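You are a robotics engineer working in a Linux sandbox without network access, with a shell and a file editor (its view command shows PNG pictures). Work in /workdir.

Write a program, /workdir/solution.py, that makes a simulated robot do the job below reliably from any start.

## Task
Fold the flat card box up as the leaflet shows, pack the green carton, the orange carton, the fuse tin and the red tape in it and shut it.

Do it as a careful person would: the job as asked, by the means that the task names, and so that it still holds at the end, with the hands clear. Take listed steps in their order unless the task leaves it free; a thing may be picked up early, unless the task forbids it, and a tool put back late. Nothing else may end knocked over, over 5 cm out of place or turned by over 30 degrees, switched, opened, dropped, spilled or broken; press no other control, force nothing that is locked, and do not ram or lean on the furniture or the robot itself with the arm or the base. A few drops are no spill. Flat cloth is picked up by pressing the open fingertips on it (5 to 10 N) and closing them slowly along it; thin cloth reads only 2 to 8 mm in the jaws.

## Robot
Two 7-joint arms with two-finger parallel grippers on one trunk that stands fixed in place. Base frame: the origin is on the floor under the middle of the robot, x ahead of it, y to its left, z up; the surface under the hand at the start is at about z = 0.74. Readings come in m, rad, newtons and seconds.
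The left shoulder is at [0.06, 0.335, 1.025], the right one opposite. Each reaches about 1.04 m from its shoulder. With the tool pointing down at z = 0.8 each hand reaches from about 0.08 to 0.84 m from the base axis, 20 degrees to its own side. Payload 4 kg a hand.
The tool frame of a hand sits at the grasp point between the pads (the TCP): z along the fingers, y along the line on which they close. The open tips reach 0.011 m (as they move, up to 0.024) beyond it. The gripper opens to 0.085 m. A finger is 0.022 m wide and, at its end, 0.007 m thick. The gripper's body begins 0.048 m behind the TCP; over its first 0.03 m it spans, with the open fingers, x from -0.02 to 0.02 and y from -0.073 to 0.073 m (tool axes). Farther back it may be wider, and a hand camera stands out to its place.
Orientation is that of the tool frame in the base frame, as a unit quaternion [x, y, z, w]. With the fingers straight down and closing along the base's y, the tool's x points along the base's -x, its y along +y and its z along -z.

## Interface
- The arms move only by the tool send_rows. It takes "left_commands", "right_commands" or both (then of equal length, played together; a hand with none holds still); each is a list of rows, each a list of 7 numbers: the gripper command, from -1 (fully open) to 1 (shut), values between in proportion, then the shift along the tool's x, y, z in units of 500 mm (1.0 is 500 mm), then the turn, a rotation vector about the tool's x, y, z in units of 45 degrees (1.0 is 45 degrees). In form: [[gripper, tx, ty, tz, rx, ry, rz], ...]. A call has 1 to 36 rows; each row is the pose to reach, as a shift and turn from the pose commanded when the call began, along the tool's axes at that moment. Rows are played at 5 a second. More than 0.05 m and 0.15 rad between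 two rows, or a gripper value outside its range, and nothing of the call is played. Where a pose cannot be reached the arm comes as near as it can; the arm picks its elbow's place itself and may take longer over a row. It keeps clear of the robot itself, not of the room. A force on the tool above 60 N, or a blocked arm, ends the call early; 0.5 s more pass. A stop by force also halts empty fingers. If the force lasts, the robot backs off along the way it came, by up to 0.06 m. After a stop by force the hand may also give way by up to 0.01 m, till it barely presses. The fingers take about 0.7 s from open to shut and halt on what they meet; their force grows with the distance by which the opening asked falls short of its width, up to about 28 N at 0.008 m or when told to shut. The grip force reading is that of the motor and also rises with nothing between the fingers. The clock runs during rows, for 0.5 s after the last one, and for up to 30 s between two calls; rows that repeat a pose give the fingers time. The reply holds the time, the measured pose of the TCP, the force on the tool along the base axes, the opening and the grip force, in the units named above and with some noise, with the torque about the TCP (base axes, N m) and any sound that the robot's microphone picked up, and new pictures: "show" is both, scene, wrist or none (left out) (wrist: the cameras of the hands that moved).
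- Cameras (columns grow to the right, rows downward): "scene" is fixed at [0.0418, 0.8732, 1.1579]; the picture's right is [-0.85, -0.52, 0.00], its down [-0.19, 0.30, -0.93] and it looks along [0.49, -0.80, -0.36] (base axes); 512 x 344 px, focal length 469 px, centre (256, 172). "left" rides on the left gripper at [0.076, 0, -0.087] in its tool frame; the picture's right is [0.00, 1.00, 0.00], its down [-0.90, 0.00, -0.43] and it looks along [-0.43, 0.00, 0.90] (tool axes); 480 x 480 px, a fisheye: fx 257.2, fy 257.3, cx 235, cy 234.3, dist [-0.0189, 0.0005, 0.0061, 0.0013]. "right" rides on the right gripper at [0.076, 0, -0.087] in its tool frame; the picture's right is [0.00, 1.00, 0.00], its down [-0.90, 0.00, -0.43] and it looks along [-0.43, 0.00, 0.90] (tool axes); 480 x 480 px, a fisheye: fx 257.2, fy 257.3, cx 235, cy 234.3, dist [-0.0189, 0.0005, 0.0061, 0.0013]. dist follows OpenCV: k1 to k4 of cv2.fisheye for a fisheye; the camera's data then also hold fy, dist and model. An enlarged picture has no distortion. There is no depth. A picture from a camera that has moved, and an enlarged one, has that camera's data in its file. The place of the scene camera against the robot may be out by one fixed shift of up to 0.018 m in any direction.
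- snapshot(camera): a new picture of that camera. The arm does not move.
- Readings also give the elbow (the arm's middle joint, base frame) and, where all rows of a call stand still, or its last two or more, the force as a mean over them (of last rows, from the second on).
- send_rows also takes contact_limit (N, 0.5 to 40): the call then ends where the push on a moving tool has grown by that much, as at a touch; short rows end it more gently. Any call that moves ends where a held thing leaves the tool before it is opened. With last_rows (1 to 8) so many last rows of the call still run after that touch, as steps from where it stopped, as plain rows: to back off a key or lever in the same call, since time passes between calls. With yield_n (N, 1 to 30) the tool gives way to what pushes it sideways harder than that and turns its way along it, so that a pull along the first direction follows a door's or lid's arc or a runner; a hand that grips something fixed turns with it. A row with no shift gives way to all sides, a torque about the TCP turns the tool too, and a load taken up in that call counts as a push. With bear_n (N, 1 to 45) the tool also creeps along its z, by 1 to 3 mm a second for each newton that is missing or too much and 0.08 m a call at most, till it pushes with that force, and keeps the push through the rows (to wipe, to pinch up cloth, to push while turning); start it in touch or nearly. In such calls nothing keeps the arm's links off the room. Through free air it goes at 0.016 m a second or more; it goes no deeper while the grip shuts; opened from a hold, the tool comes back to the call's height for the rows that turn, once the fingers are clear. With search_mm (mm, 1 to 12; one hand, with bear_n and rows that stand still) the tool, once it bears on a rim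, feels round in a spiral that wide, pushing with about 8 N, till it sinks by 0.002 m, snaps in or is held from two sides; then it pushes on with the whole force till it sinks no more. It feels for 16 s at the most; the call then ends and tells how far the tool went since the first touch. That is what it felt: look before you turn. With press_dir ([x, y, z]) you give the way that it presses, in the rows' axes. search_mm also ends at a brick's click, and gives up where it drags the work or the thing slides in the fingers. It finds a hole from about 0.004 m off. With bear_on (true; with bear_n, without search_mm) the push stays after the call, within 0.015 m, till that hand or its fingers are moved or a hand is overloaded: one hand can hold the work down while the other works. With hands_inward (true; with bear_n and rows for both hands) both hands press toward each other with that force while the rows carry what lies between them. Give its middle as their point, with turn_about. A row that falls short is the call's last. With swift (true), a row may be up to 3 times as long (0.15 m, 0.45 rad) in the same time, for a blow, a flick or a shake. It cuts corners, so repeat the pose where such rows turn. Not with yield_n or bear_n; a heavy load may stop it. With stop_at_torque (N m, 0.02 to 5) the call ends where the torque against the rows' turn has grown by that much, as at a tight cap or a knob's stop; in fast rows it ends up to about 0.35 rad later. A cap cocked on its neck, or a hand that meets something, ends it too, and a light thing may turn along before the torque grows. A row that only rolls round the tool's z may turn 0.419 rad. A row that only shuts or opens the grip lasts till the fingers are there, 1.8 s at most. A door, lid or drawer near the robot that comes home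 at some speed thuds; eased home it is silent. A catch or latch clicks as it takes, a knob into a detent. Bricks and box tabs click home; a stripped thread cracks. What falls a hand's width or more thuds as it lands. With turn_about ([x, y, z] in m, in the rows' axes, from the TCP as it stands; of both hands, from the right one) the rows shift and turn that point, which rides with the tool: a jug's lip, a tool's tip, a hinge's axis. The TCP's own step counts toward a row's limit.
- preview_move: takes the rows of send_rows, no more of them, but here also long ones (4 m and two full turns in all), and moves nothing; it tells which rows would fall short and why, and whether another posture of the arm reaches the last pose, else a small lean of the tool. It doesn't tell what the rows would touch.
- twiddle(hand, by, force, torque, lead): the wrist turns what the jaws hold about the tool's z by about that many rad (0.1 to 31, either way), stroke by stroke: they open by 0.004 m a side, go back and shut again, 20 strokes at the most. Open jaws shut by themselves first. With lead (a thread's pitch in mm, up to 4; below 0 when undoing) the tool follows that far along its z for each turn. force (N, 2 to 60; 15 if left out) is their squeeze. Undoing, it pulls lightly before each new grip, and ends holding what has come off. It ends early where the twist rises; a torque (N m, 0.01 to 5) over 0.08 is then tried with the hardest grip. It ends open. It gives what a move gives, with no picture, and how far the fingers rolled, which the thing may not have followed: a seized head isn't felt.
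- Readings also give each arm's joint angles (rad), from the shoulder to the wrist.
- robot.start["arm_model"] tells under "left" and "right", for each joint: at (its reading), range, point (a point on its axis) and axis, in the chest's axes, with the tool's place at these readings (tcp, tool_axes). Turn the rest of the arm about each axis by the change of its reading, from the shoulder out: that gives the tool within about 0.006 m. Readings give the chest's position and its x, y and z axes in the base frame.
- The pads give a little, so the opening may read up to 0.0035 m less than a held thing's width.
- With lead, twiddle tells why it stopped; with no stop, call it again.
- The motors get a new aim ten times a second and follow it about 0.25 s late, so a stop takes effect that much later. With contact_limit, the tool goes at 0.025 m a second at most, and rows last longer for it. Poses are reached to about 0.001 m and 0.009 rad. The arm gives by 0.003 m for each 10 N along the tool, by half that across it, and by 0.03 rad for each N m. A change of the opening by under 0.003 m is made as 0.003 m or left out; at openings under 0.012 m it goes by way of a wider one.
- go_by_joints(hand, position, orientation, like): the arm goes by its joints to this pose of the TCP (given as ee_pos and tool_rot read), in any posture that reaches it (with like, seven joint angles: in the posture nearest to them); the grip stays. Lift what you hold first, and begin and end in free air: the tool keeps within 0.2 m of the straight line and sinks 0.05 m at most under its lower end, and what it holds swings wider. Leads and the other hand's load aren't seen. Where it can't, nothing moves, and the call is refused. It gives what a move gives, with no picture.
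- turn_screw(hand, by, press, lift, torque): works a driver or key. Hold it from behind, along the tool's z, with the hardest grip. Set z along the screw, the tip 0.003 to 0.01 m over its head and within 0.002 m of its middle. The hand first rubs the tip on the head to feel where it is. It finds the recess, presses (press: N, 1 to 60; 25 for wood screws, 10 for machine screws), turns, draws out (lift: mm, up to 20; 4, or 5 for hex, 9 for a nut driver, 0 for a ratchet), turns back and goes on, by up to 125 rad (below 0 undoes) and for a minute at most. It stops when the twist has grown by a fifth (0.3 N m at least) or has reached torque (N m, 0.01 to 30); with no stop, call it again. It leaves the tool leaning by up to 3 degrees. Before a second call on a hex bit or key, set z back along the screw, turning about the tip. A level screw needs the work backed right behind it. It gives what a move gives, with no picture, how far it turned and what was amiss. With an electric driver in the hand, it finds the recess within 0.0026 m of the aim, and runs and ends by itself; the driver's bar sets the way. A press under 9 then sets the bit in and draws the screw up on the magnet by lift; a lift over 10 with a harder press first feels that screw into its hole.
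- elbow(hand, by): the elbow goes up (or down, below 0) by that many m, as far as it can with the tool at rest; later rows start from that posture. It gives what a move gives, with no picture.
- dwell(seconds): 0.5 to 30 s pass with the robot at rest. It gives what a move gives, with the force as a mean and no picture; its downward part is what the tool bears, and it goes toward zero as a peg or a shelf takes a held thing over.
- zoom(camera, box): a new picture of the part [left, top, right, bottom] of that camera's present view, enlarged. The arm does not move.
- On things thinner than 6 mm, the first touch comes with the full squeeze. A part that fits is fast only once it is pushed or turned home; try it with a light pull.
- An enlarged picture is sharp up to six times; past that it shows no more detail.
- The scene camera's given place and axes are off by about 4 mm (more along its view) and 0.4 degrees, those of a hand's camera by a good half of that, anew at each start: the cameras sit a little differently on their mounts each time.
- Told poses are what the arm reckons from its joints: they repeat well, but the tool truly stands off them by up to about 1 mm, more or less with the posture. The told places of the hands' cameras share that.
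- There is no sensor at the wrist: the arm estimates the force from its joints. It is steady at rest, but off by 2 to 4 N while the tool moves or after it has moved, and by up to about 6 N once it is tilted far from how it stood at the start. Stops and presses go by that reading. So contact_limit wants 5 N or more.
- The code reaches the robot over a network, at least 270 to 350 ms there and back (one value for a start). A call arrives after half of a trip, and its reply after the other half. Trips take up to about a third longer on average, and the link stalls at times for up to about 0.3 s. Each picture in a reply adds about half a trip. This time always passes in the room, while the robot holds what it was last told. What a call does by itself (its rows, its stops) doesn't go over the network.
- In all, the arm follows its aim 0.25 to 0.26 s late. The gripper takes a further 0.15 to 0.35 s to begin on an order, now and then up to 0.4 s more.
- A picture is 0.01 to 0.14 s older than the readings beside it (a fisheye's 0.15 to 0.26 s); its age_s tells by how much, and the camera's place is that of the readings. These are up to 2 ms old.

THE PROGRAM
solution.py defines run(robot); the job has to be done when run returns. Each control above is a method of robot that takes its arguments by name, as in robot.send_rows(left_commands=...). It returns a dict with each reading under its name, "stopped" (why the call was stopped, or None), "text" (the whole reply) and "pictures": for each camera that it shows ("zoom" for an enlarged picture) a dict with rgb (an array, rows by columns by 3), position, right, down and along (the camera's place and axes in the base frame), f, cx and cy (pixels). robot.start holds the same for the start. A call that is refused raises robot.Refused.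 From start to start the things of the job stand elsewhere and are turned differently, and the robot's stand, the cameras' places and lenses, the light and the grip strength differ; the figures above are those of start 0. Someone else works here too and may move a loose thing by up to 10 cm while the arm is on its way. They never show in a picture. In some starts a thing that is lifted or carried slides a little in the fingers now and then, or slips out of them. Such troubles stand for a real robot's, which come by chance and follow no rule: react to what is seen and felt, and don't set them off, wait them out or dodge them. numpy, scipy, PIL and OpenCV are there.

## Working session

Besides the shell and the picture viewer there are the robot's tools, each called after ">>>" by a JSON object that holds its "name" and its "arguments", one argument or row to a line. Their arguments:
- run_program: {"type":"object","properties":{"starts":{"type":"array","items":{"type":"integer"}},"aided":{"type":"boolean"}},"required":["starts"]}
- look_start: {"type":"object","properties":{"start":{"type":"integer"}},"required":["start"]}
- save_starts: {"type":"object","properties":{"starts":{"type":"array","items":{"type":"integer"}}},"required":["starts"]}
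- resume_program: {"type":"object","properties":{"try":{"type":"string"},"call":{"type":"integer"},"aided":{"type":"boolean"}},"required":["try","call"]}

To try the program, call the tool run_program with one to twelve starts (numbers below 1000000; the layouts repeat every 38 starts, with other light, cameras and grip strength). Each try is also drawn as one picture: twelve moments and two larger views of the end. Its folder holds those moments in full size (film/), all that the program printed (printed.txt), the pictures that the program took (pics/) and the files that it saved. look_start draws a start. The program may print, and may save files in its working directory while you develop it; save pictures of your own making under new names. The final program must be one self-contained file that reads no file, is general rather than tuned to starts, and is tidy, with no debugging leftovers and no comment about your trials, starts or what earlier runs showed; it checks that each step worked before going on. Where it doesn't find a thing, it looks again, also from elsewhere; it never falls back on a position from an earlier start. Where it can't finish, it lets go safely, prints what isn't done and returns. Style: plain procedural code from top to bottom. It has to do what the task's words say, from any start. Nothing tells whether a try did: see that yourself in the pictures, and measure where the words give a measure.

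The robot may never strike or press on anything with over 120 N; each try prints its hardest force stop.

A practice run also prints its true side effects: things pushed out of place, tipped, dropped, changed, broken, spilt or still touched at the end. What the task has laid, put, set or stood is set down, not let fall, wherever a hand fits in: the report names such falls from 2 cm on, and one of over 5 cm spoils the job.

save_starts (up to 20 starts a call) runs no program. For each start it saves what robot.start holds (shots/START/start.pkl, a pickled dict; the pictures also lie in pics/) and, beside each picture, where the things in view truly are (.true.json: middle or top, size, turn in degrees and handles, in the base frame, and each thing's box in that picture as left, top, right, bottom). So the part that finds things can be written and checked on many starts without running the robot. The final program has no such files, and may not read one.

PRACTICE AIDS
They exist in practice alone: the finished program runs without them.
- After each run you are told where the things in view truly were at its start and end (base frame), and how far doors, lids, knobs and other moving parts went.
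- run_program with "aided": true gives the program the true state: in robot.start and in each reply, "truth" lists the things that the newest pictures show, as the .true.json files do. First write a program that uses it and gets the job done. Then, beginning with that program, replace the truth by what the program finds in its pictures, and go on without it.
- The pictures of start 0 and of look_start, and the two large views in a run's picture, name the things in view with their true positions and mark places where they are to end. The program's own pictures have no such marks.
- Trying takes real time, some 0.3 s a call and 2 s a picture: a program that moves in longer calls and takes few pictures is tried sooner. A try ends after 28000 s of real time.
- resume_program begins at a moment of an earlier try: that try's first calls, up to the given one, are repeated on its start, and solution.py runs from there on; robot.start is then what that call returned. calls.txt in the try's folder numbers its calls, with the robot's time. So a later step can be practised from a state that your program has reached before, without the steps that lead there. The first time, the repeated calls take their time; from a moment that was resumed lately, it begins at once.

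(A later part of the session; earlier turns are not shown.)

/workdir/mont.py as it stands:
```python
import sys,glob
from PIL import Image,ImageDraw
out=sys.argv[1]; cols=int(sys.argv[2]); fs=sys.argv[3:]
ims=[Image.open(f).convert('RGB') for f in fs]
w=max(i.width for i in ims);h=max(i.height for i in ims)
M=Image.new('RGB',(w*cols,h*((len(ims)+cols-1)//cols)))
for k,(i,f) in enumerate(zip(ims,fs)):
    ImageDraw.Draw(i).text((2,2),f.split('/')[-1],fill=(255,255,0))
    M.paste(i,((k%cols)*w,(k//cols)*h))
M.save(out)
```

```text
truly, parts that move: flat card box left side turns from 90 (shut) to 0 (open) degrees: 0 at the start, 0 to 161 on the way, 89.6 at the end; flat card box front wall turns from 90 (shut) to 0 (open) degrees: -0 at the start, -0 to 90.6 on the way, 89.4 at the end; flat card box left front ear turns from 90 (shut) to 0 (open) degrees: -0 at the start, -78.9 to 165 on the way, 89.6 at the end; flat card box back wall turns from 90 (shut) to 0 (open) degrees: -0 at the start, -0.1 to 90.8 on the way, 87.1 at the end; flat card box left back ear turns from 90 (shut) to 0 (open) degrees: 0 at the start, -78.9 to 172 on the way, 89.4 at the end; flat card box wall top turns from 90 (shut) to 0 (open) degrees: -0 at the start, -0 to 120.2 on the way, 93.4 at the end; flat card box inner wall turns from 90 (shut) to 0 (open) degrees: 0 at the start, -0.3 to 108.9 on the way, 85.7 at the end; flat card box right side turns from 90 (shut) to 0 (open) degrees: 0 at the start, 0 to 159.9 on the way, 89.6 at the end
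The box is folded, packed and shut.

start 6317: the program ran to its end; ended at 878 s after 357 calls; force stops 0; side effects: none; picture: runs/088_start6317/film.png
truly, at the start (base frame, m): flat card box middle [0.423, 0.152, 0.741], turned -100.0 degrees; green carton middle [0.318, -0.225, 0.765], turned 128.0 degrees; flat card box inside top [0.424, 0.152, 0.743], turned -100.0 degrees; orange carton middle [0.385, -0.174, 0.763], turned 128.0 degrees; fuse tin middle [0.389, -0.318, 0.761], turned 38.0 degrees; red tape middle [0.456, -0.267, 0.76], turned 38.0 degrees; flat card box right side middle [0.403, 0.034, 0.741], turned to 0.0 degrees (shut 90.0, open 0.0); flat card box right back ear middle [0.505, 0.017, 0.741], turned to 0.0 degrees (shut 90.0, open 0.0); flat card box back wall middle [0.525, 0.135, 0.741], turned to -0.0 degrees (shut 90.0, open 0.0); flat card box right lid wing middle [0.608, 0.01, 0.741], turned to 0.0 degrees (shut 90.0, open 0.0); flat card box right front ear middle [0.297, 0.052, 0.741], turned to -0.0 degrees (shut 90.0, open 0.0); flat card box lid middle [0.623, 0.118, 0.741], turned to 0.0 degrees (shut 90.0, open 0.0); flat card box front wall middle [0.32, 0.169, 0.741], turned to -0.0 degrees (shut 90.0, open 0.0); flat card box wall top middle [0.294, 0.174, 0.741], turned to -0.0 degrees (shut 90.0, open 0.0); flat card box left back ear middle [0.545, 0.252, 0.741], turned to 0.0 degrees (shut 90.0, open 0.0); flat card box left side middle [0.442, 0.269, 0.741], turned to 0.0 degrees (shut 90.0, open 0.0)
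truly, at the end (base frame, m): flat card box middle [0.512, 0.031, 0.741], turned 1.0 degrees; flat card box inside top [0.512, 0.032, 0.743], turned 1.0 degrees; orange carton middle [0.553, 0.064, 0.755], turned -179.0 degrees; flat card box wall top middle [0.513, -0.048, 0.786], turned to 93.6 degrees (shut 90.0, open 0.0); flat card box front wall middle [0.513, -0.051, 0.764], turned to 89.4 degrees (shut 90.0, open 0.0); flat card box lid flap middle [0.513, -0.04, 0.769], turned to 86.9 degrees (shut 90.0, open 0.0); flat card box inner wall middle [0.513, -0.044, 0.764], turned to 85.5 degrees (shut 90.0, open 0.0); flat card box lid middle [0.512, 0.038, 0.787], turned to 92.5 degrees (shut 90.0, open 0.0); flat card box right lid wing middle [0.601, 0.036, 0.77], turned to 98.1 degrees (shut 90.0, open 0.0); flat card box left lid wing middle [0.422, 0.034, 0.77], turned to 97.0 degrees (shut 90.0, open 0.0); flat card box right side middle [0.608, 0.032, 0.764], turned to 89.6 degrees (shut 90.0, open 0.0); flat card box left side middle [0.415, 0.029, 0.764], turned to 89.6 degrees (shut 90.0, open 0.0); flat card box back wall middle [0.511, 0.113, 0.764], turned to 87.2 degrees (shut 90.0, open 0.0); flat card box right back ear middle [0.582, 0.11, 0.764], turned to 89.4 degrees (shut 90.0, open 0.0); flat card box left back ear middle [0.439, 0.108, 0.764], turned to 89.4 degrees (shut 90.0, open 0.0); small goods board middle [0.389, -0.249, 0.745], turned 38.0 degrees
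truly, parts that move: flat card box right side turns from 90 (shut) to 0 (open) degrees: 0 at the start, 0 to 160.3 on the way, 89.6 at the end; flat card box right back ear turns from 90 (shut) to 0 (open) degrees: 0 at the start, -76.6 to 172 on the way, 89.4 at the end; flat card box back wall turns from 90 (shut) to 0 (open) degrees: -0 at the start, -0.2 to 90.7 on the way, 87.2 at the end; flat card box right lid wing turns from 90 (shut) to 0 (open) degrees: 0 at the start, 0 to 172 on the way, 98.1 at the end; flat card box right front ear turns from 90 (shut) to 0 (open) degrees: -0 at the start, -76.7 to 162.6 on the way, 89.6 at the end; flat card box lid turns from 90 (shut) to 0 (open) degrees: 0 at the start, -0.9 to 92.5 on the way, 92.5 at the end; flat card box front wall turns from 90 (shut) to 0 (open) degrees: -0 at the start, -0 to 90.7 on the way, 89.4 at the end; flat card box wall top turns from 90 (shut) to 0 (open) degrees: -0 at the start, -0 to 120.3 on the way, 93.6 at the end
The box is folded, packed and shut.

start 6396: the program ran to its end; ended at 915 s after 373 calls; force stops 0; side effects: none; picture: runs/088_start6396/film.png
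truly, at the start (base frame, m): flat card box middle [0.401, 0.157, 0.741], turned -83.0 degrees; green carton middle [0.337, -0.291, 0.765], turned -155.0 degrees; flat card box inside top [0.402, 0.157, 0.743], turned -83.0 degrees; orange carton middle [0.302, -0.215, 0.763], turned -155.0 degrees; fuse tin middle [0.443, -0.241, 0.761], turned 115.0 degrees; red tape middle [0.408, -0.165, 0.76], turned 115.0 degrees; flat card box right back ear middle [0.518, 0.052, 0.741], turned to 0.0 degrees (shut 90.0, open 0.0); flat card box right lid wing middle [0.619, 0.074, 0.741], turned to 0.0 degrees (shut 90.0, open 0.0); flat card box back wall middle [0.504, 0.17, 0.741], turned to -0.0 degrees (shut 90.0, open 0.0); flat card box right side middle [0.416, 0.039, 0.741], turned to 0.0 degrees (shut 90.0, open 0.0); flat card box lid middle [0.602, 0.182, 0.741], turned to 0.0 degrees (shut 90.0, open 0.0); small goods board middle [0.376, -0.226, 0.745], turned 115.0 degrees; flat card box lid flap middle [0.696, 0.194, 0.741], turned to 0.0 degrees (shut 90.0, open 0.0); flat card box left back ear middle [0.488, 0.288, 0.741], turned to 0.0 degrees (shut 90.0, open 0.0); flat card box left lid wing middle [0.591, 0.291, 0.741], turned to 0.0 degrees (shut 90.0, open 0.0); flat card box right front ear middle [0.31, 0.025, 0.741], turned to -0.0 degrees (shut 90.0, open 0.0)
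truly, at the end (base frame, m): flat card box middle [0.508, 0.023, 0.741], turned 1.0 degrees; flat card box inside top [0.508, 0.025, 0.743], turned 1.0 degrees; flat card box wall top middle [0.509, -0.055, 0.786], turned to 92.1 degrees (shut 90.0, open 0.0); flat card box front wall middle [0.509, -0.059, 0.764], turned to 89.3 degrees (shut 90.0, open 0.0); flat card box lid flap middle [0.509, -0.047, 0.768], turned to 86.7 degrees (shut 90.0, open 0.0); flat card box inner wall middle [0.509, -0.051, 0.764], turned to 86.9 degrees (shut 90.0, open 0.0); flat card box lid middle [0.507, 0.03, 0.786], turned to 92.8 degrees (shut 90.0, open 0.0); flat card box right lid wing middle [0.597, 0.029, 0.769], turned to 97.6 degrees (shut 90.0, open 0.0); flat card box left lid wing middle [0.418, 0.026, 0.769], turned to 98.0 degrees (shut 90.0, open 0.0); flat card box right side middle [0.604, 0.025, 0.764], turned to 89.4 degrees (shut 90.0, open 0.0); flat card box left side middle [0.411, 0.021, 0.764], turned to 89.4 degrees (shut 90.0, open 0.0); flat card box back wall middle [0.506, 0.106, 0.764], turned to 87.2 degrees (shut 90.0, open 0.0); small goods board middle [0.376, -0.226, 0.745], turned 115.0 degrees; flat card box right back ear middle [0.577, 0.103, 0.764], turned to 89.3 degrees (shut 90.0, open 0.0); flat card box left back ear middle [0.435, 0.1, 0.764], turned to 89.3 degrees (shut 90.0, open 0.0); blue t-shirt middle [0.603, 0.634, 0.786], its own corners (two of the hem, then the upper outer ends) [[0.561, 0.536, 0.742], [0.579, 0.568, 0.741], [0.642, 0.537, 0.77], [0.629, 0.538, 0.744]], the middle of its top edge [0.624, 0.693, 0.819], 12% lying open
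truly, parts that move: flat card box right back ear turns from 90 (shut) to 0 (open) degrees: 0 at the start, -69.3 to 172 on the way, 89.3 at the end; flat card box right lid wing turns from 90 (shut) to 0 (open) degrees: 0 at the start, 0 to 172 on the way, 97.6 at the end; flat card box back wall turns from 90 (shut) to 0 (open) degrees: -0 at the start, -0.1 to 90.7 on the way, 87.2 at the end; flat card box right side turns from 90 (shut) to 0 (open) degrees: 0 at the start, 0 to 158.5 on the way, 89.4 at the end; flat card box lid turns from 90 (shut) to 0 (open) degrees: 0 at the start, -0.9 to 92.8 on the way, 92.8 at the end; flat card box lid flap turns from 90 (shut) to 0 (open) degrees: 0 at the start, 0 to 111.9 on the way, 86.7 at the end; flat card box left back ear turns from 90 (shut) to 0 (open) degrees: 0 at the start, -78 to 172 on the way, 89.3 at the end; flat card box left lid wing turns from 90 (shut) to 0 (open) degrees: 0 at the start, 0 to 172 on the way, 98 at the end
The box is folded, packed and shut.

start 6474: the program ran to its end; ended at 874 s after 358 calls; force stops 0; side effects: none; picture: runs/088_start6474/film.png
truly, at the start (base frame, m): flat card box middle [0.478, 0.076, 0.741], turned -63.0 degrees; green carton middle [0.517, -0.314, 0.765], turned -72.0 degrees; flat card box inside top [0.479, 0.077, 0.743], turned -63.0 degrees; orange carton middle [0.438, -0.341, 0.763], turned -72.0 degrees; fuse tin middle [0.481, -0.203, 0.761], turned -162.0 degrees; red tape middle [0.401, -0.23, 0.76], turned -162.0 degrees; flat card box front wall middle [0.384, 0.03, 0.741], turned to -0.0 degrees (shut 90.0, open 0.0); flat card box left side middle [0.424, 0.183, 0.741], turned to 0.0 degrees (shut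 90.0, open 0.0); small goods board middle [0.458, -0.269, 0.745], turned -162.0 degrees; flat card box wall top middle [0.361, 0.018, 0.741], turned to -0.0 degrees (shut 90.0, open 0.0); flat card box back wall middle [0.571, 0.123, 0.741], turned to -0.0 degrees (shut 90.0, open 0.0); flat card box left front ear middle [0.329, 0.135, 0.741], turned to -0.0 degrees (shut 90.0, open 0.0); flat card box inner wall middle [0.339, 0.007, 0.741], turned to 0.0 degrees (shut 90.0, open 0.0); flat card box right side middle [0.531, -0.03, 0.741], turned to 0.0 degrees (shut 90.0, open 0.0); flat card box left back ear middle [0.517, 0.229, 0.741], turned to 0.0 degrees (shut 90.0, open 0.0); flat card box right front ear middle [0.435, -0.078, 0.741], turned to -0.0 degrees (shut 90.0, open 0.0)
truly, at the end (base frame, m): flat card box middle [0.511, 0.024, 0.741], turned 2.0 degrees; flat card box inside top [0.511, 0.026, 0.743], turned 2.0 degrees; flat card box wall top middle [0.514, -0.055, 0.786], turned to 93.1 degrees (shut 90.0, open 0.0); flat card box lid flap middle [0.513, -0.046, 0.77], turned to 87.1 degrees (shut 90.0, open 0.0); flat card box front wall middle [0.514, -0.058, 0.764], turned to 89.4 degrees (shut 90.0, open 0.0); flat card box inner wall middle [0.513, -0.051, 0.764], turned to 86.0 degrees (shut 90.0, open 0.0); flat card box lid middle [0.511, 0.031, 0.787], turned to 92.3 degrees (shut 90.0, open 0.0); flat card box right lid wing middle [0.6, 0.031, 0.77], turned to 97.7 degrees (shut 90.0, open 0.0); flat card box left lid wing middle [0.421, 0.025, 0.77], turned to 96.6 degrees (shut 90.0, open 0.0); flat card box right side middle [0.608, 0.027, 0.764], turned to 89.5 degrees (shut 90.0, open 0.0); flat card box left side middle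 [0.414, 0.021, 0.764], turned to 89.5 degrees (shut 90.0, open 0.0); small goods board middle [0.458, -0.269, 0.745], turned -162.0 degrees; flat card box back wall middle [0.508, 0.107, 0.764], turned to 87.2 degrees (shut 90.0, open 0.0); flat card box right back ear middle [0.58, 0.105, 0.764], turned to 89.4 degrees (shut 90.0, open 0.0); flat card box left back ear middle [0.437, 0.1, 0.764], turned to 89.4 degrees (shut 90.0, open 0.0)
truly, parts that move: flat card box front wall turns from 90 (shut) to 0 (open) degrees: -0 at the start, -0 to 90.6 on the way, 89.4 at the end; flat card box left side turns from 90 (shut) to 0 (open) degrees: 0 at the start, 0 to 160.9 on the way, 89.5 at the end; flat card box wall top turns from 90 (shut) to 0 (open) degrees: -0 at the start, -0 to 118.7 on the way, 93.1 at the end; flat card box back wall turns from 90 (shut) to 0 (open) degrees: -0 at the start, -0.1 to 90.7 on the way, 87.2 at the end; flat card box left front ear turns from 90 (shut) to 0 (open) degrees: -0 at the start, -78.8 to 164.4 on the way, 89.6 at the end; flat card box inner wall turns from 90 (shut) to 0 (open) degrees: 0 at the start, 0 to 110 on the way, 86 at the end; flat card box right side turns from 90 (shut) to 0 (open) degrees: 0 at the start, 0 to 160.1 on the way, 89.5 at the end; flat card box left back ear turns from 90 (shut) to 0 (open) degrees: 0 at the start, -78.7 to 172 on the way, 89.4 at the end
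The box is folded, packed and shut.

start 6551: the program ran to its end; ended at 882 s after 370 calls; force stops 0; side effects: none; picture: runs/088_start6551/film.png
truly, at the start (base frame, m): flat card box middle [0.519, 0.113, 0.741], turned -101.0 degrees; green carton middle [0.443, -0.214, 0.765], turned 48.0 degrees; flat card box inside top [0.521, 0.113, 0.743], turned -101.0 degrees; orange carton middle [0.506, -0.269, 0.763], turned 48.0 degrees; fuse tin middle [0.365, -0.301, 0.761], turned -42.0 degrees; red tape middle [0.428, -0.357, 0.76], turned -42.0 degrees; small goods board middle [0.433, -0.288, 0.745], turned -42.0 degrees; flat card box front wall middle [0.417, 0.133, 0.741], turned to -0.0 degrees (shut 90.0, open 0.0); flat card box wall top middle [0.392, 0.138, 0.741], turned to -0.0 degrees (shut 90.0, open 0.0); flat card box inner wall middle [0.367, 0.143, 0.741], turned to 0.0 degrees (shut 90.0, open 0.0); flat card box right front ear middle [0.392, 0.017, 0.741], turned to -0.0 degrees (shut 90.0, open 0.0); flat card box right side middle [0.497, -0.004, 0.741], turned to 0.0 degrees (shut 90.0, open 0.0); flat card box left front ear middle [0.437, 0.25, 0.741], turned to -0.0 degrees (shut 90.0, open 0.0); flat card box left side middle [0.542, 0.23, 0.741], turned to 0.0 degrees (shut 90.0, open 0.0); flat card box back wall middle [0.622, 0.094, 0.741], turned to -0.0 degrees (shut 90.0, open 0.0); flat card box right back ear middle [0.599, -0.023, 0.741], turned to 0.0 degrees (shut 90.0, open 0.0)
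truly, at the end (base frame, m): flat card box middle [0.515, 0.03, 0.741], turned 1.0 degrees; flat card box inside top [0.514, 0.032, 0.743], turned 1.0 degrees; flat card box wall top middle [0.516, -0.049, 0.786], turned to 93.4 degrees (shut 90.0, open 0.0); flat card box front wall middle [0.516, -0.052, 0.764], turned to 89.4 degrees (shut 90.0, open 0.0); flat card box lid flap middle [0.516, -0.04, 0.769], turned to 86.8 degrees (shut 90.0, open 0.0); flat card box inner wall middle [0.516, -0.045, 0.764], turned to 85.7 degrees (shut 90.0, open 0.0); flat card box lid middle [0.514, 0.037, 0.787], turned to 92.7 degrees (shut 90.0, open 0.0); flat card box left lid wing middle [0.425, 0.033, 0.77], turned to 97.0 degrees (shut 90.0, open 0.0); flat card box right lid wing middle [0.604, 0.036, 0.77], turned to 97.8 degrees (shut 90.0, open 0.0); flat card box left side middle [0.418, 0.028, 0.764], turned to 89.6 degrees (shut 90.0, open 0.0); flat card box right side middle [0.611, 0.032, 0.764], turned to 89.6 degrees (shut 90.0, open 0.0); flat card box back wall middle [0.513, 0.113, 0.764], turned to 87.2 degrees (shut 90.0, open 0.0); flat card box left back ear middle [0.442, 0.107, 0.764], turned to 89.4 degrees (shut 90.0, open 0.0); flat card box right back ear middle [0.584, 0.11, 0.764], turned to 89.4 degrees (shut 90.0, open 0.0); small goods board middle [0.433, -0.288, 0.745], turned -42.0 degrees; blue t-shirt middle [0.652, 0.585, 0.786], its own corners (two of the hem, then the upper outer ends) [[0.61, 0.487, 0.742], [0.628, 0.518, 0.741], [0.692, 0.488, 0.77], [0.678, 0.489, 0.744]], the middle of its top edge [0.674, 0.643, 0.819], 12% lying open
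truly, parts that move: flat card box front wall turns from 90 (shut) to 0 (open) degrees: -0 at the start, -0 to 90.6 on the way, 89.4 at the end; flat card box wall top turns from 90 (shut) to 0 (open) degrees: -0 at the start, -0 to 118.9 on the way, 93.4 at the end; flat card box inner wall turns from 90 (shut) to 0 (open) degrees: 0 at the start, 0 to 108.1 on the way, 85.7 at the end; flat card box right front ear turns from 90 (shut) to 0 (open) degrees: -0 at the start, -75.8 to 163.7 on the way, 89.6 at the end; flat card box right side turns from 90 (shut) to 0 (open) degrees: 0 at the start, 0 to 160.1 on the way, 89.6 at the end; flat card box left front ear turns from 90 (shut) to 0 (open) degrees: -0 at the start, -78.4 to 163.1 on the way, 89.6 at the end; flat card box left side turns from 90 (shut) to 0 (open) degrees: 0 at the start, 0 to 160.8 on the way, 89.6 at the end; flat card box back wall turns from 90 (shut) to 0 (open) degrees: -0 at the start, -0.2 to 90.7 on the way, 87.2 at the end
The box is folded, packed and shut.

start 6629: the program ran to its end; ended at 930 s after 385 calls; force stops 0; side effects: none; picture: runs/088_start6629/film.png
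truly, at the start (base frame, m): flat card box middle [0.372, 0.089, 0.741], turned 11.0 degrees; green carton middle [0.42, -0.358, 0.765], turned -93.0 degrees; flat card box inside top [0.371, 0.091, 0.743], turned 11.0 degrees; orange carton middle [0.336, -0.355, 0.763], turned -93.0 degrees; fuse tin middle [0.425, -0.241, 0.761], turned 177.0 degrees; red tape middle [0.341, -0.238, 0.76], turned 177.0 degrees; flat card box right front ear middle [0.509, 0.007, 0.741], turned to -0.0 degrees (shut 90.0, open 0.0); flat card box front wall middle [0.391, -0.013, 0.741], turned to -0.0 degrees (shut 90.0, open 0.0); flat card box right side middle [0.489, 0.112, 0.741], turned to 0.0 degrees (shut 90.0, open 0.0); flat card box wall top middle [0.396, -0.039, 0.741], turned to -0.0 degrees (shut 90.0, open 0.0); flat card box inner wall middle [0.401, -0.064, 0.741], turned to 0.0 degrees (shut 90.0, open 0.0); small goods board middle [0.381, -0.294, 0.745], turned 177.0 degrees; flat card box right back ear middle [0.469, 0.213, 0.741], turned to 0.0 degrees (shut 90.0, open 0.0); flat card box back wall middle [0.352, 0.192, 0.741], turned to -0.0 degrees (shut 90.0, open 0.0); flat card box left front ear middle [0.275, -0.038, 0.741], turned to -0.0 degrees (shut 90.0, open 0.0); flat card box left side middle [0.255, 0.067, 0.741], turned to 0.0 degrees (shut 90.0, open 0.0)
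truly, at the end (base frame, m): flat card box middle [0.514, 0.028, 0.741], turned 2.0 degrees; flat card box inside top [0.514, 0.03, 0.743], turned 2.0 degrees; flat card box wall top middle [0.516, -0.05, 0.786], turned to 92.4 degrees (shut 90.0, open 0.0); flat card box lid flap middle [0.516, -0.042, 0.769], turned to 87.0 degrees (shut 90.0, open 0.0); flat card box front wall middle [0.516, -0.053, 0.764], turned to 89.4 degrees (shut 90.0, open 0.0); flat card box inner wall middle [0.516, -0.046, 0.764], turned to 86.6 degrees (shut 90.0, open 0.0); flat card box lid middle [0.514, 0.036, 0.787], turned to 92.5 degrees (shut 90.0, open 0.0); flat card box right lid wing middle [0.604, 0.035, 0.77], turned to 97.7 degrees (shut 90.0, open 0.0); flat card box left lid wing middle [0.424, 0.03, 0.77], turned to 96.8 degrees (shut 90.0, open 0.0); flat card box right side middle [0.611, 0.031, 0.764], turned to 89.4 degrees (shut 90.0, open 0.0); flat card box left side middle [0.417, 0.026, 0.764], turned to 89.4 degrees (shut 90.0, open 0.0); flat card box back wall middle [0.512, 0.111, 0.764], turned to 87.2 degrees (shut 90.0, open 0.0); flat card box right back ear middle [0.583, 0.109, 0.764], turned to 89.3 degrees (shut 90.0, open 0.0); flat card box left back ear middle [0.441, 0.105, 0.764], turned to 89.3 degrees (shut 90.0, open 0.0); small goods board middle [0.381, -0.294, 0.745], turned 177.0 degrees; blue t-shirt middle [0.602, 0.585, 0.786], its own corners (two of the hem, then the upper outer ends) [[0.56, 0.486, 0.742], [0.578, 0.518, 0.741], [0.642, 0.488, 0.77], [0.628, 0.489, 0.744]], the middle of its top edge [0.624, 0.643, 0.819], 12% lying open
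truly, parts that move: flat card box right front ear turns from 90 (shut) to 0 (open) degrees: -0 at the start, -62.6 to 163.9 on the way, 89.6 at the end; flat card box front wall turns from 90 (shut) to 0 (open) degrees: -0 at the start, -0 to 90.7 on the way, 89.4 at the end; flat card box right side turns from 90 (shut) to 0 (open) degrees: 0 at the start, 0 to 156.6 on the way, 89.4 at the end; flat card box wall top turns from 90 (shut) to 0 (open) degrees: -0 at the start, -0 to 119.2 on the way, 92.4 at the end; flat card box inner wall turns from 90 (shut) to 0 (open) degrees: 0 at the start, 0 to 109.5 on the way, 86.6 at the end; flat card box right back ear turns from 90 (shut) to 0 (open) degrees: 0 at the start, -62.5 to 172 on the way, 89.3 at the end; flat card box back wall turns from 90 (shut) to 0 (open) degrees: -0 at the start, -0.1 to 90.7 on the way, 87.2 at the end; flat card box left front ear turns from 90 (shut) to 0 (open) degrees: -0 at the start, -78.4 to 163.4 on the way, 89.6 at the end
The box is folded, packed and shut.

start 6706: the program ran to its end; ended at 877 s after 358 calls; force stops 0; side effects: none; picture: runs/088_start6706/film.png
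truly, at the start (base frame, m): flat card box middle [0.454, 0.13, 0.741], turned 1.0 degrees; green carton middle [0.43, -0.252, 0.765], turned -97.0 degrees; flat card box inside top [0.454, 0.132, 0.743], turned 1.0 degrees; orange carton middle [0.347, -0.242, 0.763], turned -97.0 degrees; fuse tin middle [0.444, -0.136, 0.761], turned 173.0 degrees; red tape middle [0.36, -0.126, 0.76], turned 173.0 degrees; small goods board middle [0.396, -0.186, 0.745], turned 173.0 degrees; flat card box right front ear middle [0.574, 0.024, 0.741], turned to -0.0 degrees (shut 90.0, open 0.0); flat card box right side middle [0.573, 0.131, 0.741], turned to 0.0 degrees (shut 90.0, open 0.0); flat card box front wall middle [0.455, 0.026, 0.741], turned to -0.0 degrees (shut 90.0, open 0.0); flat card box wall top middle [0.455, 0.0, 0.741], turned to -0.0 degrees (shut 90.0, open 0.0); flat card box inner wall middle [0.455, -0.026, 0.741], turned to 0.0 degrees (shut 90.0, open 0.0); flat card box right back ear middle [0.572, 0.235, 0.741], turned to 0.0 degrees (shut 90.0, open 0.0); flat card box back wall middle [0.453, 0.234, 0.741], turned to -0.0 degrees (shut 90.0, open 0.0); flat card box left front ear middle [0.336, 0.022, 0.741], turned to -0.0 degrees (shut 90.0, open 0.0); flat card box left side middle [0.335, 0.129, 0.741], turned to 0.0 degrees (shut 90.0, open 0.0)
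truly, at the end (base frame, m): flat card box middle [0.514, 0.067, 0.741], turned 0.0 degrees; flat card box inside top [0.514, 0.069, 0.743], turned 0.0 degrees; fuse tin middle [0.475, 0.038, 0.753], turned -97.0 degrees; red tape middle [0.553, 0.039, 0.752], turned -105.0 degrees; flat card box wall top middle [0.515, -0.012, 0.787], turned to 89.6 degrees (shut 90.0, open 0.0); flat card box lid flap middle [0.515, -0.003, 0.769], turned to 87.0 degrees (shut 90.0, open 0.0); flat card box front wall middle [0.515, -0.015, 0.764], turned to 89.3 degrees (shut 90.0, open 0.0); flat card box inner wall middle [0.515, -0.008, 0.764], turned to 89.5 degrees (shut 90.0, open 0.0); flat card box lid middle [0.514, 0.074, 0.787], turned to 92.5 degrees (shut 90.0, open 0.0); flat card box left lid wing middle [0.424, 0.07, 0.77], turned to 97.2 degrees (shut 90.0, open 0.0); flat card box right lid wing middle [0.604, 0.072, 0.77], turned to 97.8 degrees (shut 90.0, open 0.0); flat card box left side middle [0.417, 0.066, 0.764], turned to 89.1 degrees (shut 90.0, open 0.0); flat card box right side middle [0.611, 0.068, 0.764], turned to 89.1 degrees (shut 90.0, open 0.0); small goods board middle [0.396, -0.186, 0.745], turned 173.0 degrees; flat card box back wall middle [0.514, 0.15, 0.764], turned to 87.2 degrees (shut 90.0, open 0.0); flat card box left back ear middle [0.442, 0.145, 0.764], turned to 89.3 degrees (shut 90.0, open 0.0)
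truly, parts that move: flat card box right front ear turns from 90 (shut) to 0 (open) degrees: -0 at the start, -70 to 162.5 on the way, 89.6 at the end; flat card box right side turns from 90 (shut) to 0 (open) degrees: 0 at the start, 0 to 158.6 on the way, 89.1 at the end; flat card box front wall turns from 90 (shut) to 0 (open) degrees: -0 at the start, -0 to 90.6 on the way, 89.3 at the end; flat card box wall top turns from 90 (shut) to 0 (open) degrees: -0 at the start, -0 to 116 on the way, 89.6 at the end; flat card box inner wall turns from 90 (shut) to 0 (open) degrees: 0 at the start, 0 to 110.3 on the way, 89.5 at the end; flat card box right back ear turns from 90 (shut) to 0 (open) degrees: 0 at the start, -69.9 to 172 on the way, 89.3 at the end; flat card box back wall turns from 90 (shut) to 0 (open) degrees: -0 at the start, -0.1 to 90.7 on the way, 87.2 at the end; flat card box left front ear turns from 90 (shut) to 0 (open) degrees: -0 at the start, -77.7 to 163.1 on the way, 89.6 at the end
The box is folded, packed and shut.

start 6785: the program ran to its end; ended at 921 s after 374 calls; force stops 0; side effects: none; picture: runs/088_start6785/film.png
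truly, at the start (base frame, m): flat card box middle [0.546, -0.002, 0.741], turned -66.0 degrees; green carton middle [0.391, -0.343, 0.765], turned 133.0 degrees; flat card box inside top [0.548, -0.002, 0.743], turned -66.0 degrees; orange carton middle [0.452, -0.285, 0.763], turned 133.0 degrees; fuse tin middle [0.471, -0.428, 0.761], turned 43.0 degrees; red tape middle [0.532, -0.37, 0.76], turned 43.0 degrees; flat card box left front ear middle [0.4, 0.063, 0.741], turned to -0.0 degrees (shut 90.0, open 0.0); flat card box left side middle [0.498, 0.107, 0.741], turned to 0.0 degrees (shut 90.0, open 0.0); flat card box front wall middle [0.451, -0.045, 0.741], turned to -0.0 degrees (shut 90.0, open 0.0); flat card box wall top middle [0.427, -0.055, 0.741], turned to -0.0 degrees (shut 90.0, open 0.0); flat card box inner wall middle [0.404, -0.066, 0.741], turned to 0.0 degrees (shut 90.0, open 0.0); flat card box left back ear middle [0.592, 0.149, 0.741], turned to 0.0 degrees (shut 90.0, open 0.0); flat card box back wall middle [0.641, 0.04, 0.741], turned to -0.0 degrees (shut 90.0, open 0.0); small goods board middle [0.464, -0.359, 0.745], turned 43.0 degrees; flat card box right front ear middle [0.497, -0.155, 0.741], turned to -0.0 degrees (shut 90.0, open 0.0); flat card box right side middle [0.595, -0.111, 0.741], turned to 0.0 degrees (shut 90.0, open 0.0)
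truly, at the end (base frame, m): flat card box middle [0.51, 0.009, 0.741], turned 1.0 degrees; flat card box inside top [0.51, 0.011, 0.743], turned 1.0 degrees; flat card box wall top middle [0.511, -0.069, 0.786], turned to 93.7 degrees (shut 90.0, open 0.0); flat card box front wall middle [0.511, -0.073, 0.764], turned to 89.4 degrees (shut 90.0, open 0.0); flat card box inner wall middle [0.511, -0.065, 0.764], turned to 85.4 degrees (shut 90.0, open 0.0); flat card box lid flap middle [0.511, -0.061, 0.765], turned to 85.8 degrees (shut 90.0, open 0.0); flat card box lid middle [0.51, 0.016, 0.785], turned to 93.7 degrees (shut 90.0, open 0.0); flat card box right lid wing middle [0.6, 0.015, 0.768], turned to 97.2 degrees (shut 90.0, open 0.0); flat card box left lid wing middle [0.42, 0.012, 0.768], turned to 97.5 degrees (shut 90.0, open 0.0); flat card box right side middle [0.607, 0.011, 0.764], turned to 89.6 degrees (shut 90.0, open 0.0); flat card box left side middle [0.414, 0.008, 0.764], turned to 89.6 degrees (shut 90.0, open 0.0); flat card box back wall middle [0.509, 0.092, 0.764], turned to 87.3 degrees (shut 90.0, open 0.0); flat card box right back ear middle [0.58, 0.089, 0.764], turned to 89.4 degrees (shut 90.0, open 0.0); flat card box left back ear middle [0.438, 0.087, 0.764], turned to 89.4 degrees (shut 90.0, open 0.0); small goods board middle [0.464, -0.359, 0.745], turned 43.0 degrees; blue t-shirt middle [0.702, 0.535, 0.786], its own corners (two of the hem, then the upper outer ends) [[0.66, 0.437, 0.742], [0.678, 0.468, 0.741], [0.742, 0.438, 0.77], [0.728, 0.439, 0.744]], the middle of its top edge [0.724, 0.593, 0.819], 12% lying open
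truly, parts that move: flat card box left front ear turns from 90 (shut) to 0 (open) degrees: -0 at the start, -78.2 to 164.7 on the way, 89.6 at the end; flat card box left side turns from 90 (shut) to 0 (open) degrees: 0 at the start, 0 to 160.7 on the way, 89.6 at the end; flat card box front wall turns from 90 (shut) to 0 (open) degrees: -0 at the start, -0 to 90.7 on the way, 89.4 at the end; flat card box wall top turns from 90 (shut) to 0 (open) degrees: -0 at the start, -0 to 119.7 on the way, 93.7 at the end; flat card box inner wall turns from 90 (shut) to 0 (open) degrees: 0 at the start, 0 to 108.6 on the way, 85.4 at the end; flat card box left back ear turns from 90 (shut) to 0 (open) degrees: 0 at the start, -78.2 to 172 on the way, 89.4 at the end; flat card box back wall turns from 90 (shut) to 0 (open) degrees: -0 at the start, -0.3 to 90.7 on the way, 87.3 at the end; flat card box right front ear turns from 90 (shut) to 0 (open) degrees: -0 at the start, -72.5 to 162.9 on the way, 89.6 at the end
The box is folded, packed and shut.

start 6863: the program ran to its end; ended at 996 s after 391 calls; force stops 0; side effects: none; picture: runs/088_start6863/film.png
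truly, at the start (base frame, m): flat card box middle [0.469, 0.041, 0.741], turned -113.0 degrees; green carton middle [0.411, -0.295, 0.765], turned -179.0 degrees; flat card box inside top [0.47, 0.041, 0.743], turned -113.0 degrees; orange carton middle [0.409, -0.211, 0.763], turned -179.0 degrees; fuse tin middle [0.528, -0.293, 0.761], turned 91.0 degrees; red tape middle [0.526, -0.209, 0.76], turned 91.0 degrees; small goods board middle [0.472, -0.252, 0.745], turned 91.0 degrees; flat card box front wall middle [0.373, 0.081, 0.741], turned to -0.0 degrees (shut 90.0, open 0.0); flat card box right front ear middle [0.325, -0.028, 0.741], turned to -0.0 degrees (shut 90.0, open 0.0); flat card box wall top middle [0.349, 0.091, 0.741], turned to -0.0 degrees (shut 90.0, open 0.0); flat card box right side middle [0.423, -0.069, 0.741], turned to 0.0 degrees (shut 90.0, open 0.0); flat card box inner wall middle [0.325, 0.101, 0.741], turned to -0.0 degrees (shut 90.0, open 0.0); flat card box right lid wing middle [0.618, -0.139, 0.741], turned to 0.0 degrees (shut 90.0, open 0.0); flat card box right back ear middle [0.519, -0.108, 0.741], turned to 0.0 degrees (shut 90.0, open 0.0); flat card box left front ear middle [0.416, 0.192, 0.741], turned to -0.0 degrees (shut 90.0, open 0.0); flat card box back wall middle [0.565, 0.001, 0.741], turned to -0.0 degrees (shut 90.0, open 0.0)
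truly, at the end (base frame, m): flat card box middle [0.511, 0.012, 0.741], turned 2.0 degrees; flat card box inside top [0.511, 0.014, 0.743], turned 2.0 degrees; flat card box wall top middle [0.514, -0.066, 0.786], turned to 93.0 degrees (shut 90.0, open 0.0); flat card box front wall middle [0.514, -0.069, 0.764], turned to 89.4 degrees (shut 90.0, open 0.0); flat card box lid flap middle [0.513, -0.058, 0.766], turned to 86.0 degrees (shut 90.0, open 0.0); flat card box inner wall middle [0.513, -0.062, 0.764], turned to 86.1 degrees (shut 90.0, open 0.0); flat card box lid middle [0.511, 0.02, 0.785], turned to 93.5 degrees (shut 90.0, open 0.0); flat card box right lid wing middle [0.601, 0.02, 0.768], turned to 97.5 degrees (shut 90.0, open 0.0); flat card box left lid wing middle [0.421, 0.014, 0.768], turned to 97.0 degrees (shut 90.0, open 0.0); flat card box right side middle [0.608, 0.016, 0.764], turned to 89.5 degrees (shut 90.0, open 0.0); flat card box left side middle [0.414, 0.009, 0.764], turned to 89.5 degrees (shut 90.0, open 0.0); small goods board middle [0.472, -0.252, 0.745], turned 91.0 degrees; flat card box back wall middle [0.508, 0.095, 0.764], turned to 87.3 degrees (shut 90.0, open 0.0); flat card box right back ear middle [0.58, 0.093, 0.764], turned to 89.4 degrees (shut 90.0, open 0.0); flat card box left back ear middle [0.437, 0.089, 0.764], turned to 89.4 degrees (shut 90.0, open 0.0); blue t-shirt middle [0.702, 0.535, 0.786], its own corners (two of the hem, then the upper outer ends) [[0.66, 0.437, 0.742], [0.678, 0.468, 0.741], [0.742, 0.438, 0.77], [0.728, 0.439, 0.744]], the middle of its top edge [0.724, 0.593, 0.819], 12% lying open
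truly, parts that move: flat card box front wall turns from 90 (shut) to 0 (open) degrees: -0 at the start, -0 to 90.6 on the way, 89.4 at the end; flat card box right front ear turns from 90 (shut) to 0 (open) degrees: -0 at the start, -68.3 to 163.4 on the way, 89.6 at the end; flat card box wall top turns from 90 (shut) to 0 (open) degrees: -0 at the start, -0 to 117.2 on the way, 93 at the end; flat card box right side turns from 90 (shut) to 0 (open) degrees: 0 at the start, 0 to 158.4 on the way, 89.5 at the end; flat card box inner wall turns from 90 (shut) to 0 (open) degrees: -0 at the start, -0 to 109.3 on the way, 86.1 at the end; flat card box right lid wing turns from 90 (shut) to 0 (open) degrees: 0 at the start, 0 to 172 on the way, 97.5 at the end; flat card box right back ear turns from 90 (shut) to 0 (open) degrees: 0 at the start, -68.3 to 172 on the way, 89.4 at the end; flat card box left front ear turns from 90 (shut) to 0 (open) degrees: -0 at the start, -78.2 to 162.3 on the way, 89.6 at the end
The box is folded, packed and shut.

start 6940: the program ran to its end; ended at 878 s after 359 calls; force stops 0; side effects: none; picture: runs/088_start6940/film.png
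truly, at the start (base frame, m): flat card box middle [0.563, 0.127, 0.741], turned 5.0 degrees; green carton middle [0.486, -0.183, 0.765], turned 42.0 degrees; flat card box inside top [0.563, 0.129, 0.743], turned 5.0 degrees; orange carton middle [0.543, -0.245, 0.763], turned 42.0 degrees; fuse tin middle [0.4, -0.262, 0.761], turned -48.0 degrees; red tape middle [0.456, -0.324, 0.76], turned -48.0 degrees; small goods board middle [0.469, -0.256, 0.745], turned -48.0 degrees; flat card box back wall middle [0.554, 0.231, 0.741], turned to -0.0 degrees (shut 90.0, open 0.0); flat card box left side middle [0.444, 0.117, 0.741], turned to 0.0 degrees (shut 90.0, open 0.0); flat card box left back ear middle [0.435, 0.22, 0.741], turned to 0.0 degrees (shut 90.0, open 0.0); flat card box front wall middle [0.572, 0.023, 0.741], turned to -0.0 degrees (shut 90.0, open 0.0); flat card box left front ear middle [0.454, 0.01, 0.741], turned to -0.0 degrees (shut 90.0, open 0.0); flat card box right side middle [0.682, 0.138, 0.741], turned to 0.0 degrees (shut 90.0, open 0.0); flat card box wall top middle [0.575, -0.002, 0.741], turned to -0.0 degrees (shut 90.0, open 0.0); flat card box lid middle [0.545, 0.33, 0.741], turned to 0.0 degrees (shut 90.0, open 0.0); flat card box right back ear middle [0.672, 0.241, 0.741], turned to 0.0 degrees (shut 90.0, open 0.0)
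truly, at the end (base frame, m): flat card box middle [0.513, 0.031, 0.741], turned 2.0 degrees; flat card box inside top [0.513, 0.032, 0.743], turned 2.0 degrees; flat card box wall top middle [0.516, -0.048, 0.786], turned to 93.6 degrees (shut 90.0, open 0.0); flat card box lid flap middle [0.515, -0.04, 0.77], turned to 87.1 degrees (shut 90.0, open 0.0); flat card box front wall middle [0.516, -0.051, 0.764], turned to 89.4 degrees (shut 90.0, open 0.0); flat card box inner wall middle [0.516, -0.044, 0.764], turned to 85.5 degrees (shut 90.0, open 0.0); flat card box lid middle [0.513, 0.038, 0.787], turned to 92.3 degrees (shut 90.0, open 0.0); flat card box right lid wing middle [0.603, 0.038, 0.77], turned to 97.3 degrees (shut 90.0, open 0.0); flat card box left lid wing middle [0.423, 0.032, 0.77], turned to 97.1 degrees (shut 90.0, open 0.0); flat card box right side middle [0.61, 0.034, 0.764], turned to 89.6 degrees (shut 90.0, open 0.0); flat card box left side middle [0.417, 0.028, 0.764], turned to 89.6 degrees (shut 90.0, open 0.0); small goods board middle [0.468, -0.256, 0.745], turned -48.0 degrees; flat card box back wall middle [0.511, 0.113, 0.764], turned to 87.2 degrees (shut 90.0, open 0.0); flat card box right back ear middle [0.582, 0.111, 0.764], turned to 89.4 degrees (shut 90.0, open 0.0); flat card box left back ear middle [0.44, 0.107, 0.764], turned to 89.4 degrees (shut 90.0, open 0.0); blue t-shirt middle [0.703, 0.584, 0.786], its own corners (two of the hem, then the upper outer ends) [[0.661, 0.486, 0.742], [0.679, 0.518, 0.741], [0.742, 0.487, 0.77], [0.729, 0.488, 0.744]], the middle of its top edge [0.724, 0.643, 0.819], 12% lying open
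truly, parts that move: flat card box back wall turns from 90 (shut) to 0 (open) degrees: -0 at the start, -0.1 to 90.8 on the way, 87.2 at the end; flat card box left side turns from 90 (shut) to 0 (open) degrees: 0 at the start, 0 to 160.8 on the way, 89.6 at the end; flat card box left back ear turns from 90 (shut) to 0 (open) degrees: 0 at the start, -78.4 to 172 on the way, 89.4 at the end; flat card box front wall turns from 90 (shut) to 0 (open) degrees: -0 at the start, -0 to 90.6 on the way, 89.4 at the end; flat card box left front ear turns from 90 (shut) to 0 (open) degrees: -0 at the start, -78.4 to 166.8 on the way, 89.6 at the end; flat card box right side turns from 90 (shut) to 0 (open) degrees: 0 at the start, 0 to 160.1 on the way, 89.6 at the end; flat card box wall top turns from 90 (shut) to 0 (open) degrees: -0 at the start, -0 to 119.3 on the way, 93.6 at the end; flat card box lid turns from 90 (shut) to 0 (open) degrees: 0 at the start, -0.9 to 92.3 on the way, 92.3 at the end
The box is folded, packed and shut.
```

```bash
cd /workdir; python3 - <<'E'
import glob,os
from PIL import Image,ImageDraw
ims=[]
for d in sorted(glob.glob('runs/088_start*')):
    fs=sorted(glob.glob(d+'/pics/*.png')); n=[int(os.path.basename(f)[:3]) for f in fs]
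    k=max(i for i in range(len(n)-1) if n[i+1]-n[i]>20)
    im=Image.open(fs[k]).convert('RGB').crop((60,20,420,320)); ImageDraw.Draw(im).text((2,2),d[-4:]+' '+os.path.basename(fs[k]),fill=(255,255,0)); ims.append(im)
M=Image.new('RGB',(1440,900))
for k,i in enumerate(ims): M.paste(i,(k%4*360,k//4*300))
M.save('m.png')
E
for s in 6162 6940; do awk '$4!="send_rows"{printf "%s:%s(%d) ",$1,substr($4,1,1),$1-p; p=$1}' runs/088_start$s/calls.txt; echo; done; awk 'NF>4' runs/088_start6162/calls.txt
```

```text
2:s(2) 4:s(2) 6:s(2) 8:s(2) 10:g(2) 11:s(1) 13:s(2) 15:s(2) 17:s(2) 19:s(2) 21:s(2) 23:s(2) 25:s(2) 27:s(2) 46:s(19) 48:s(2) 56:s(8) 58:s(2) 77:s(19) 79:s(2) 95:s(16) 97:s(2) 113:s(16) 115:s(2) 134:s(19) 136:s(2) 162:s(26) 164:s(2) 172:s(8) 174:s(2) 190:s(16) 192:s(2) 210:s(18) 212:s(2) 224:s(12) 226:s(2) 245:s(19) 247:s(2) 266:s(19) 268:s(2) 287:s(19) 290:s(3) 296:s(6) 303:s(7) 306:s(3) 312:s(6) 319:s(7) 322:s(3) 328:s(6) 335:s(7) 338:s(3) 344:s(6) 351:s(7) 375:s(24) 377:s(2) 
3:g(3) 4:s(1) 6:s(2) 8:s(2) 10:s(2) 12:g(2) 13:s(1) 15:s(2) 17:s(2) 19:s(2) 21:s(2) 40:s(19) 42:s(2) 50:s(8) 52:s(2) 71:s(19) 73:s(2) 89:s(16) 91:s(2) 107:s(16) 109:s(2) 128:s(19) 130:s(2) 157:s(27) 159:s(2) 167:s(8) 169:s(2) 185:s(16) 187:s(2) 206:s(19) 208:s(2) 227:s(19) 229:s(2) 248:s(19) 250:s(2) 269:s(19) 272:s(3) 278:s(6) 285:s(7) 288:s(3) 294:s(6) 301:s(7) 304:s(3) 310:s(6) 317:s(7) 320:s(3) 326:s(6) 333:s(7) 357:s(24) 359:s(2) 
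```

View /workdir/m.png

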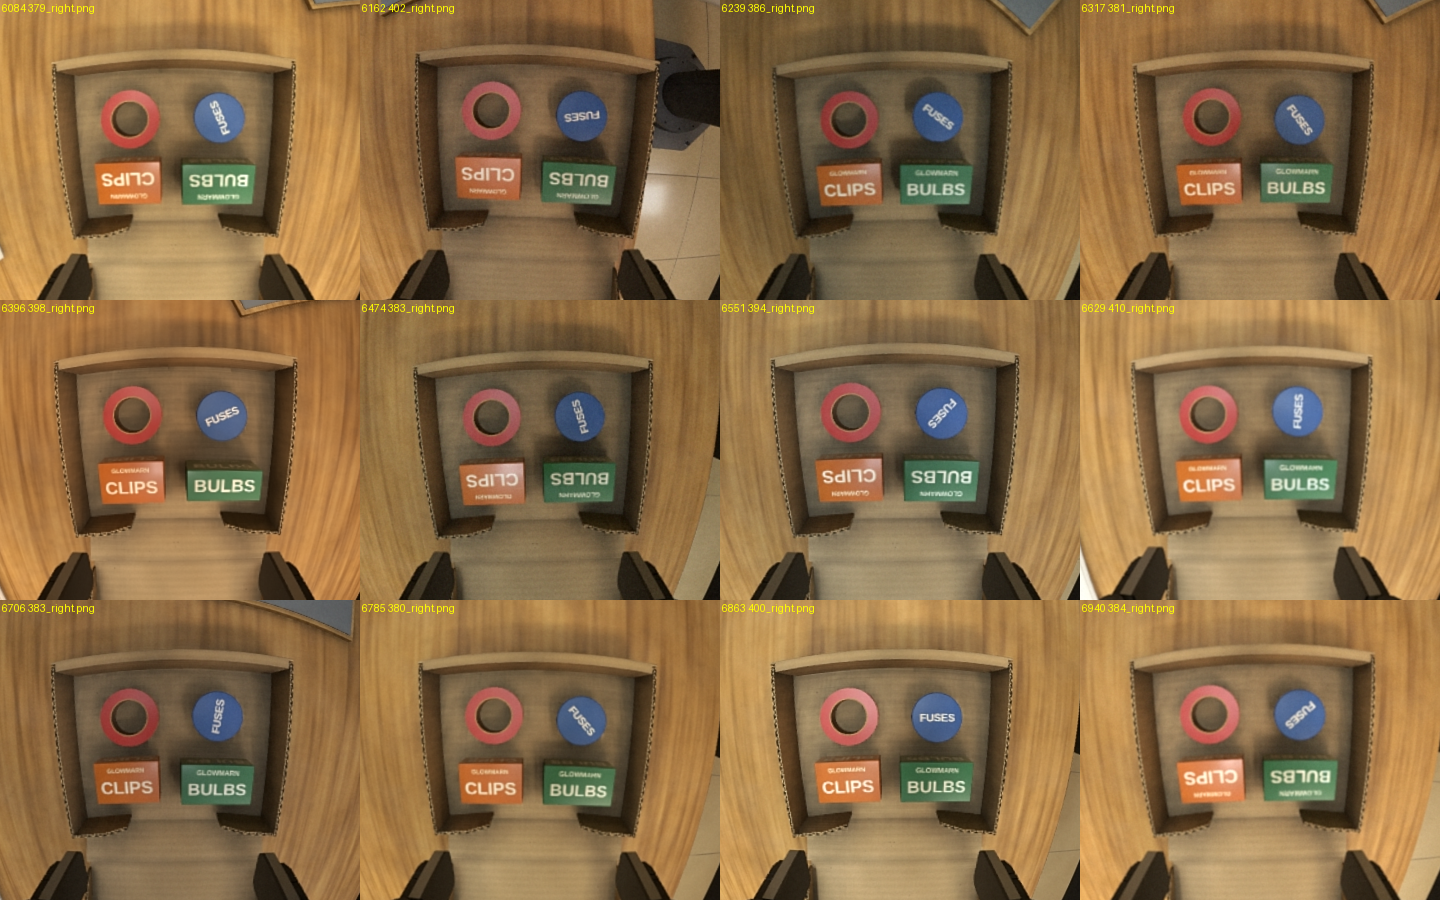

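```bash
cd /workdir; sed -n 192,212p runs/088_start6162/calls.txt | awk '{printf "%s:%.1f ",$1,$2-p; p=$2}'; echo; sed -n 226,246p runs/088_start6162/calls.txt | awk '{printf "%s:%.1f ",$1,$2-p; p=$2}'; echo; awk '$4!="send_rows"{printf "%s:%s(%d) ",$1,substr($4,1,1),$1-p; p=$1}' runs/088_start6396/calls.txt | cut -c380-; python3 mont.py m.png 4 $(ls runs/088_start6162/pics/*.png | awk -F/ '$4+0>=232 && $4+0<=275' | head -4) $(ls runs/088_start6396/pics/*.png | awk -F/ '$4+0>=308' | head -4)
```

```text
192:466.1 193:1.7 194:2.4 195:1.7 196:2.6 197:1.6 198:1.8 199:2.6 200:3.2 201:2.4 202:1.2 203:1.8 204:1.4 205:4.0 206:2.2 207:2.2 208:2.4 209:4.2 210:0.3 211:6.2 212:0.3 
226:549.5 227:2.0 228:2.4 229:1.6 230:2.6 231:1.6 232:1.8 233:2.7 234:3.0 235:2.2 236:1.2 237:1.9 238:1.4 239:4.6 240:5.0 241:2.6 242:1.6 243:1.4 244:5.0 245:0.3 246:6.4 
5:s(7) 318:s(3) 324:s(6) 331:s(7) 334:s(3) 340:s(6) 347:s(7) 371:s(24) 373:s(2) 
```

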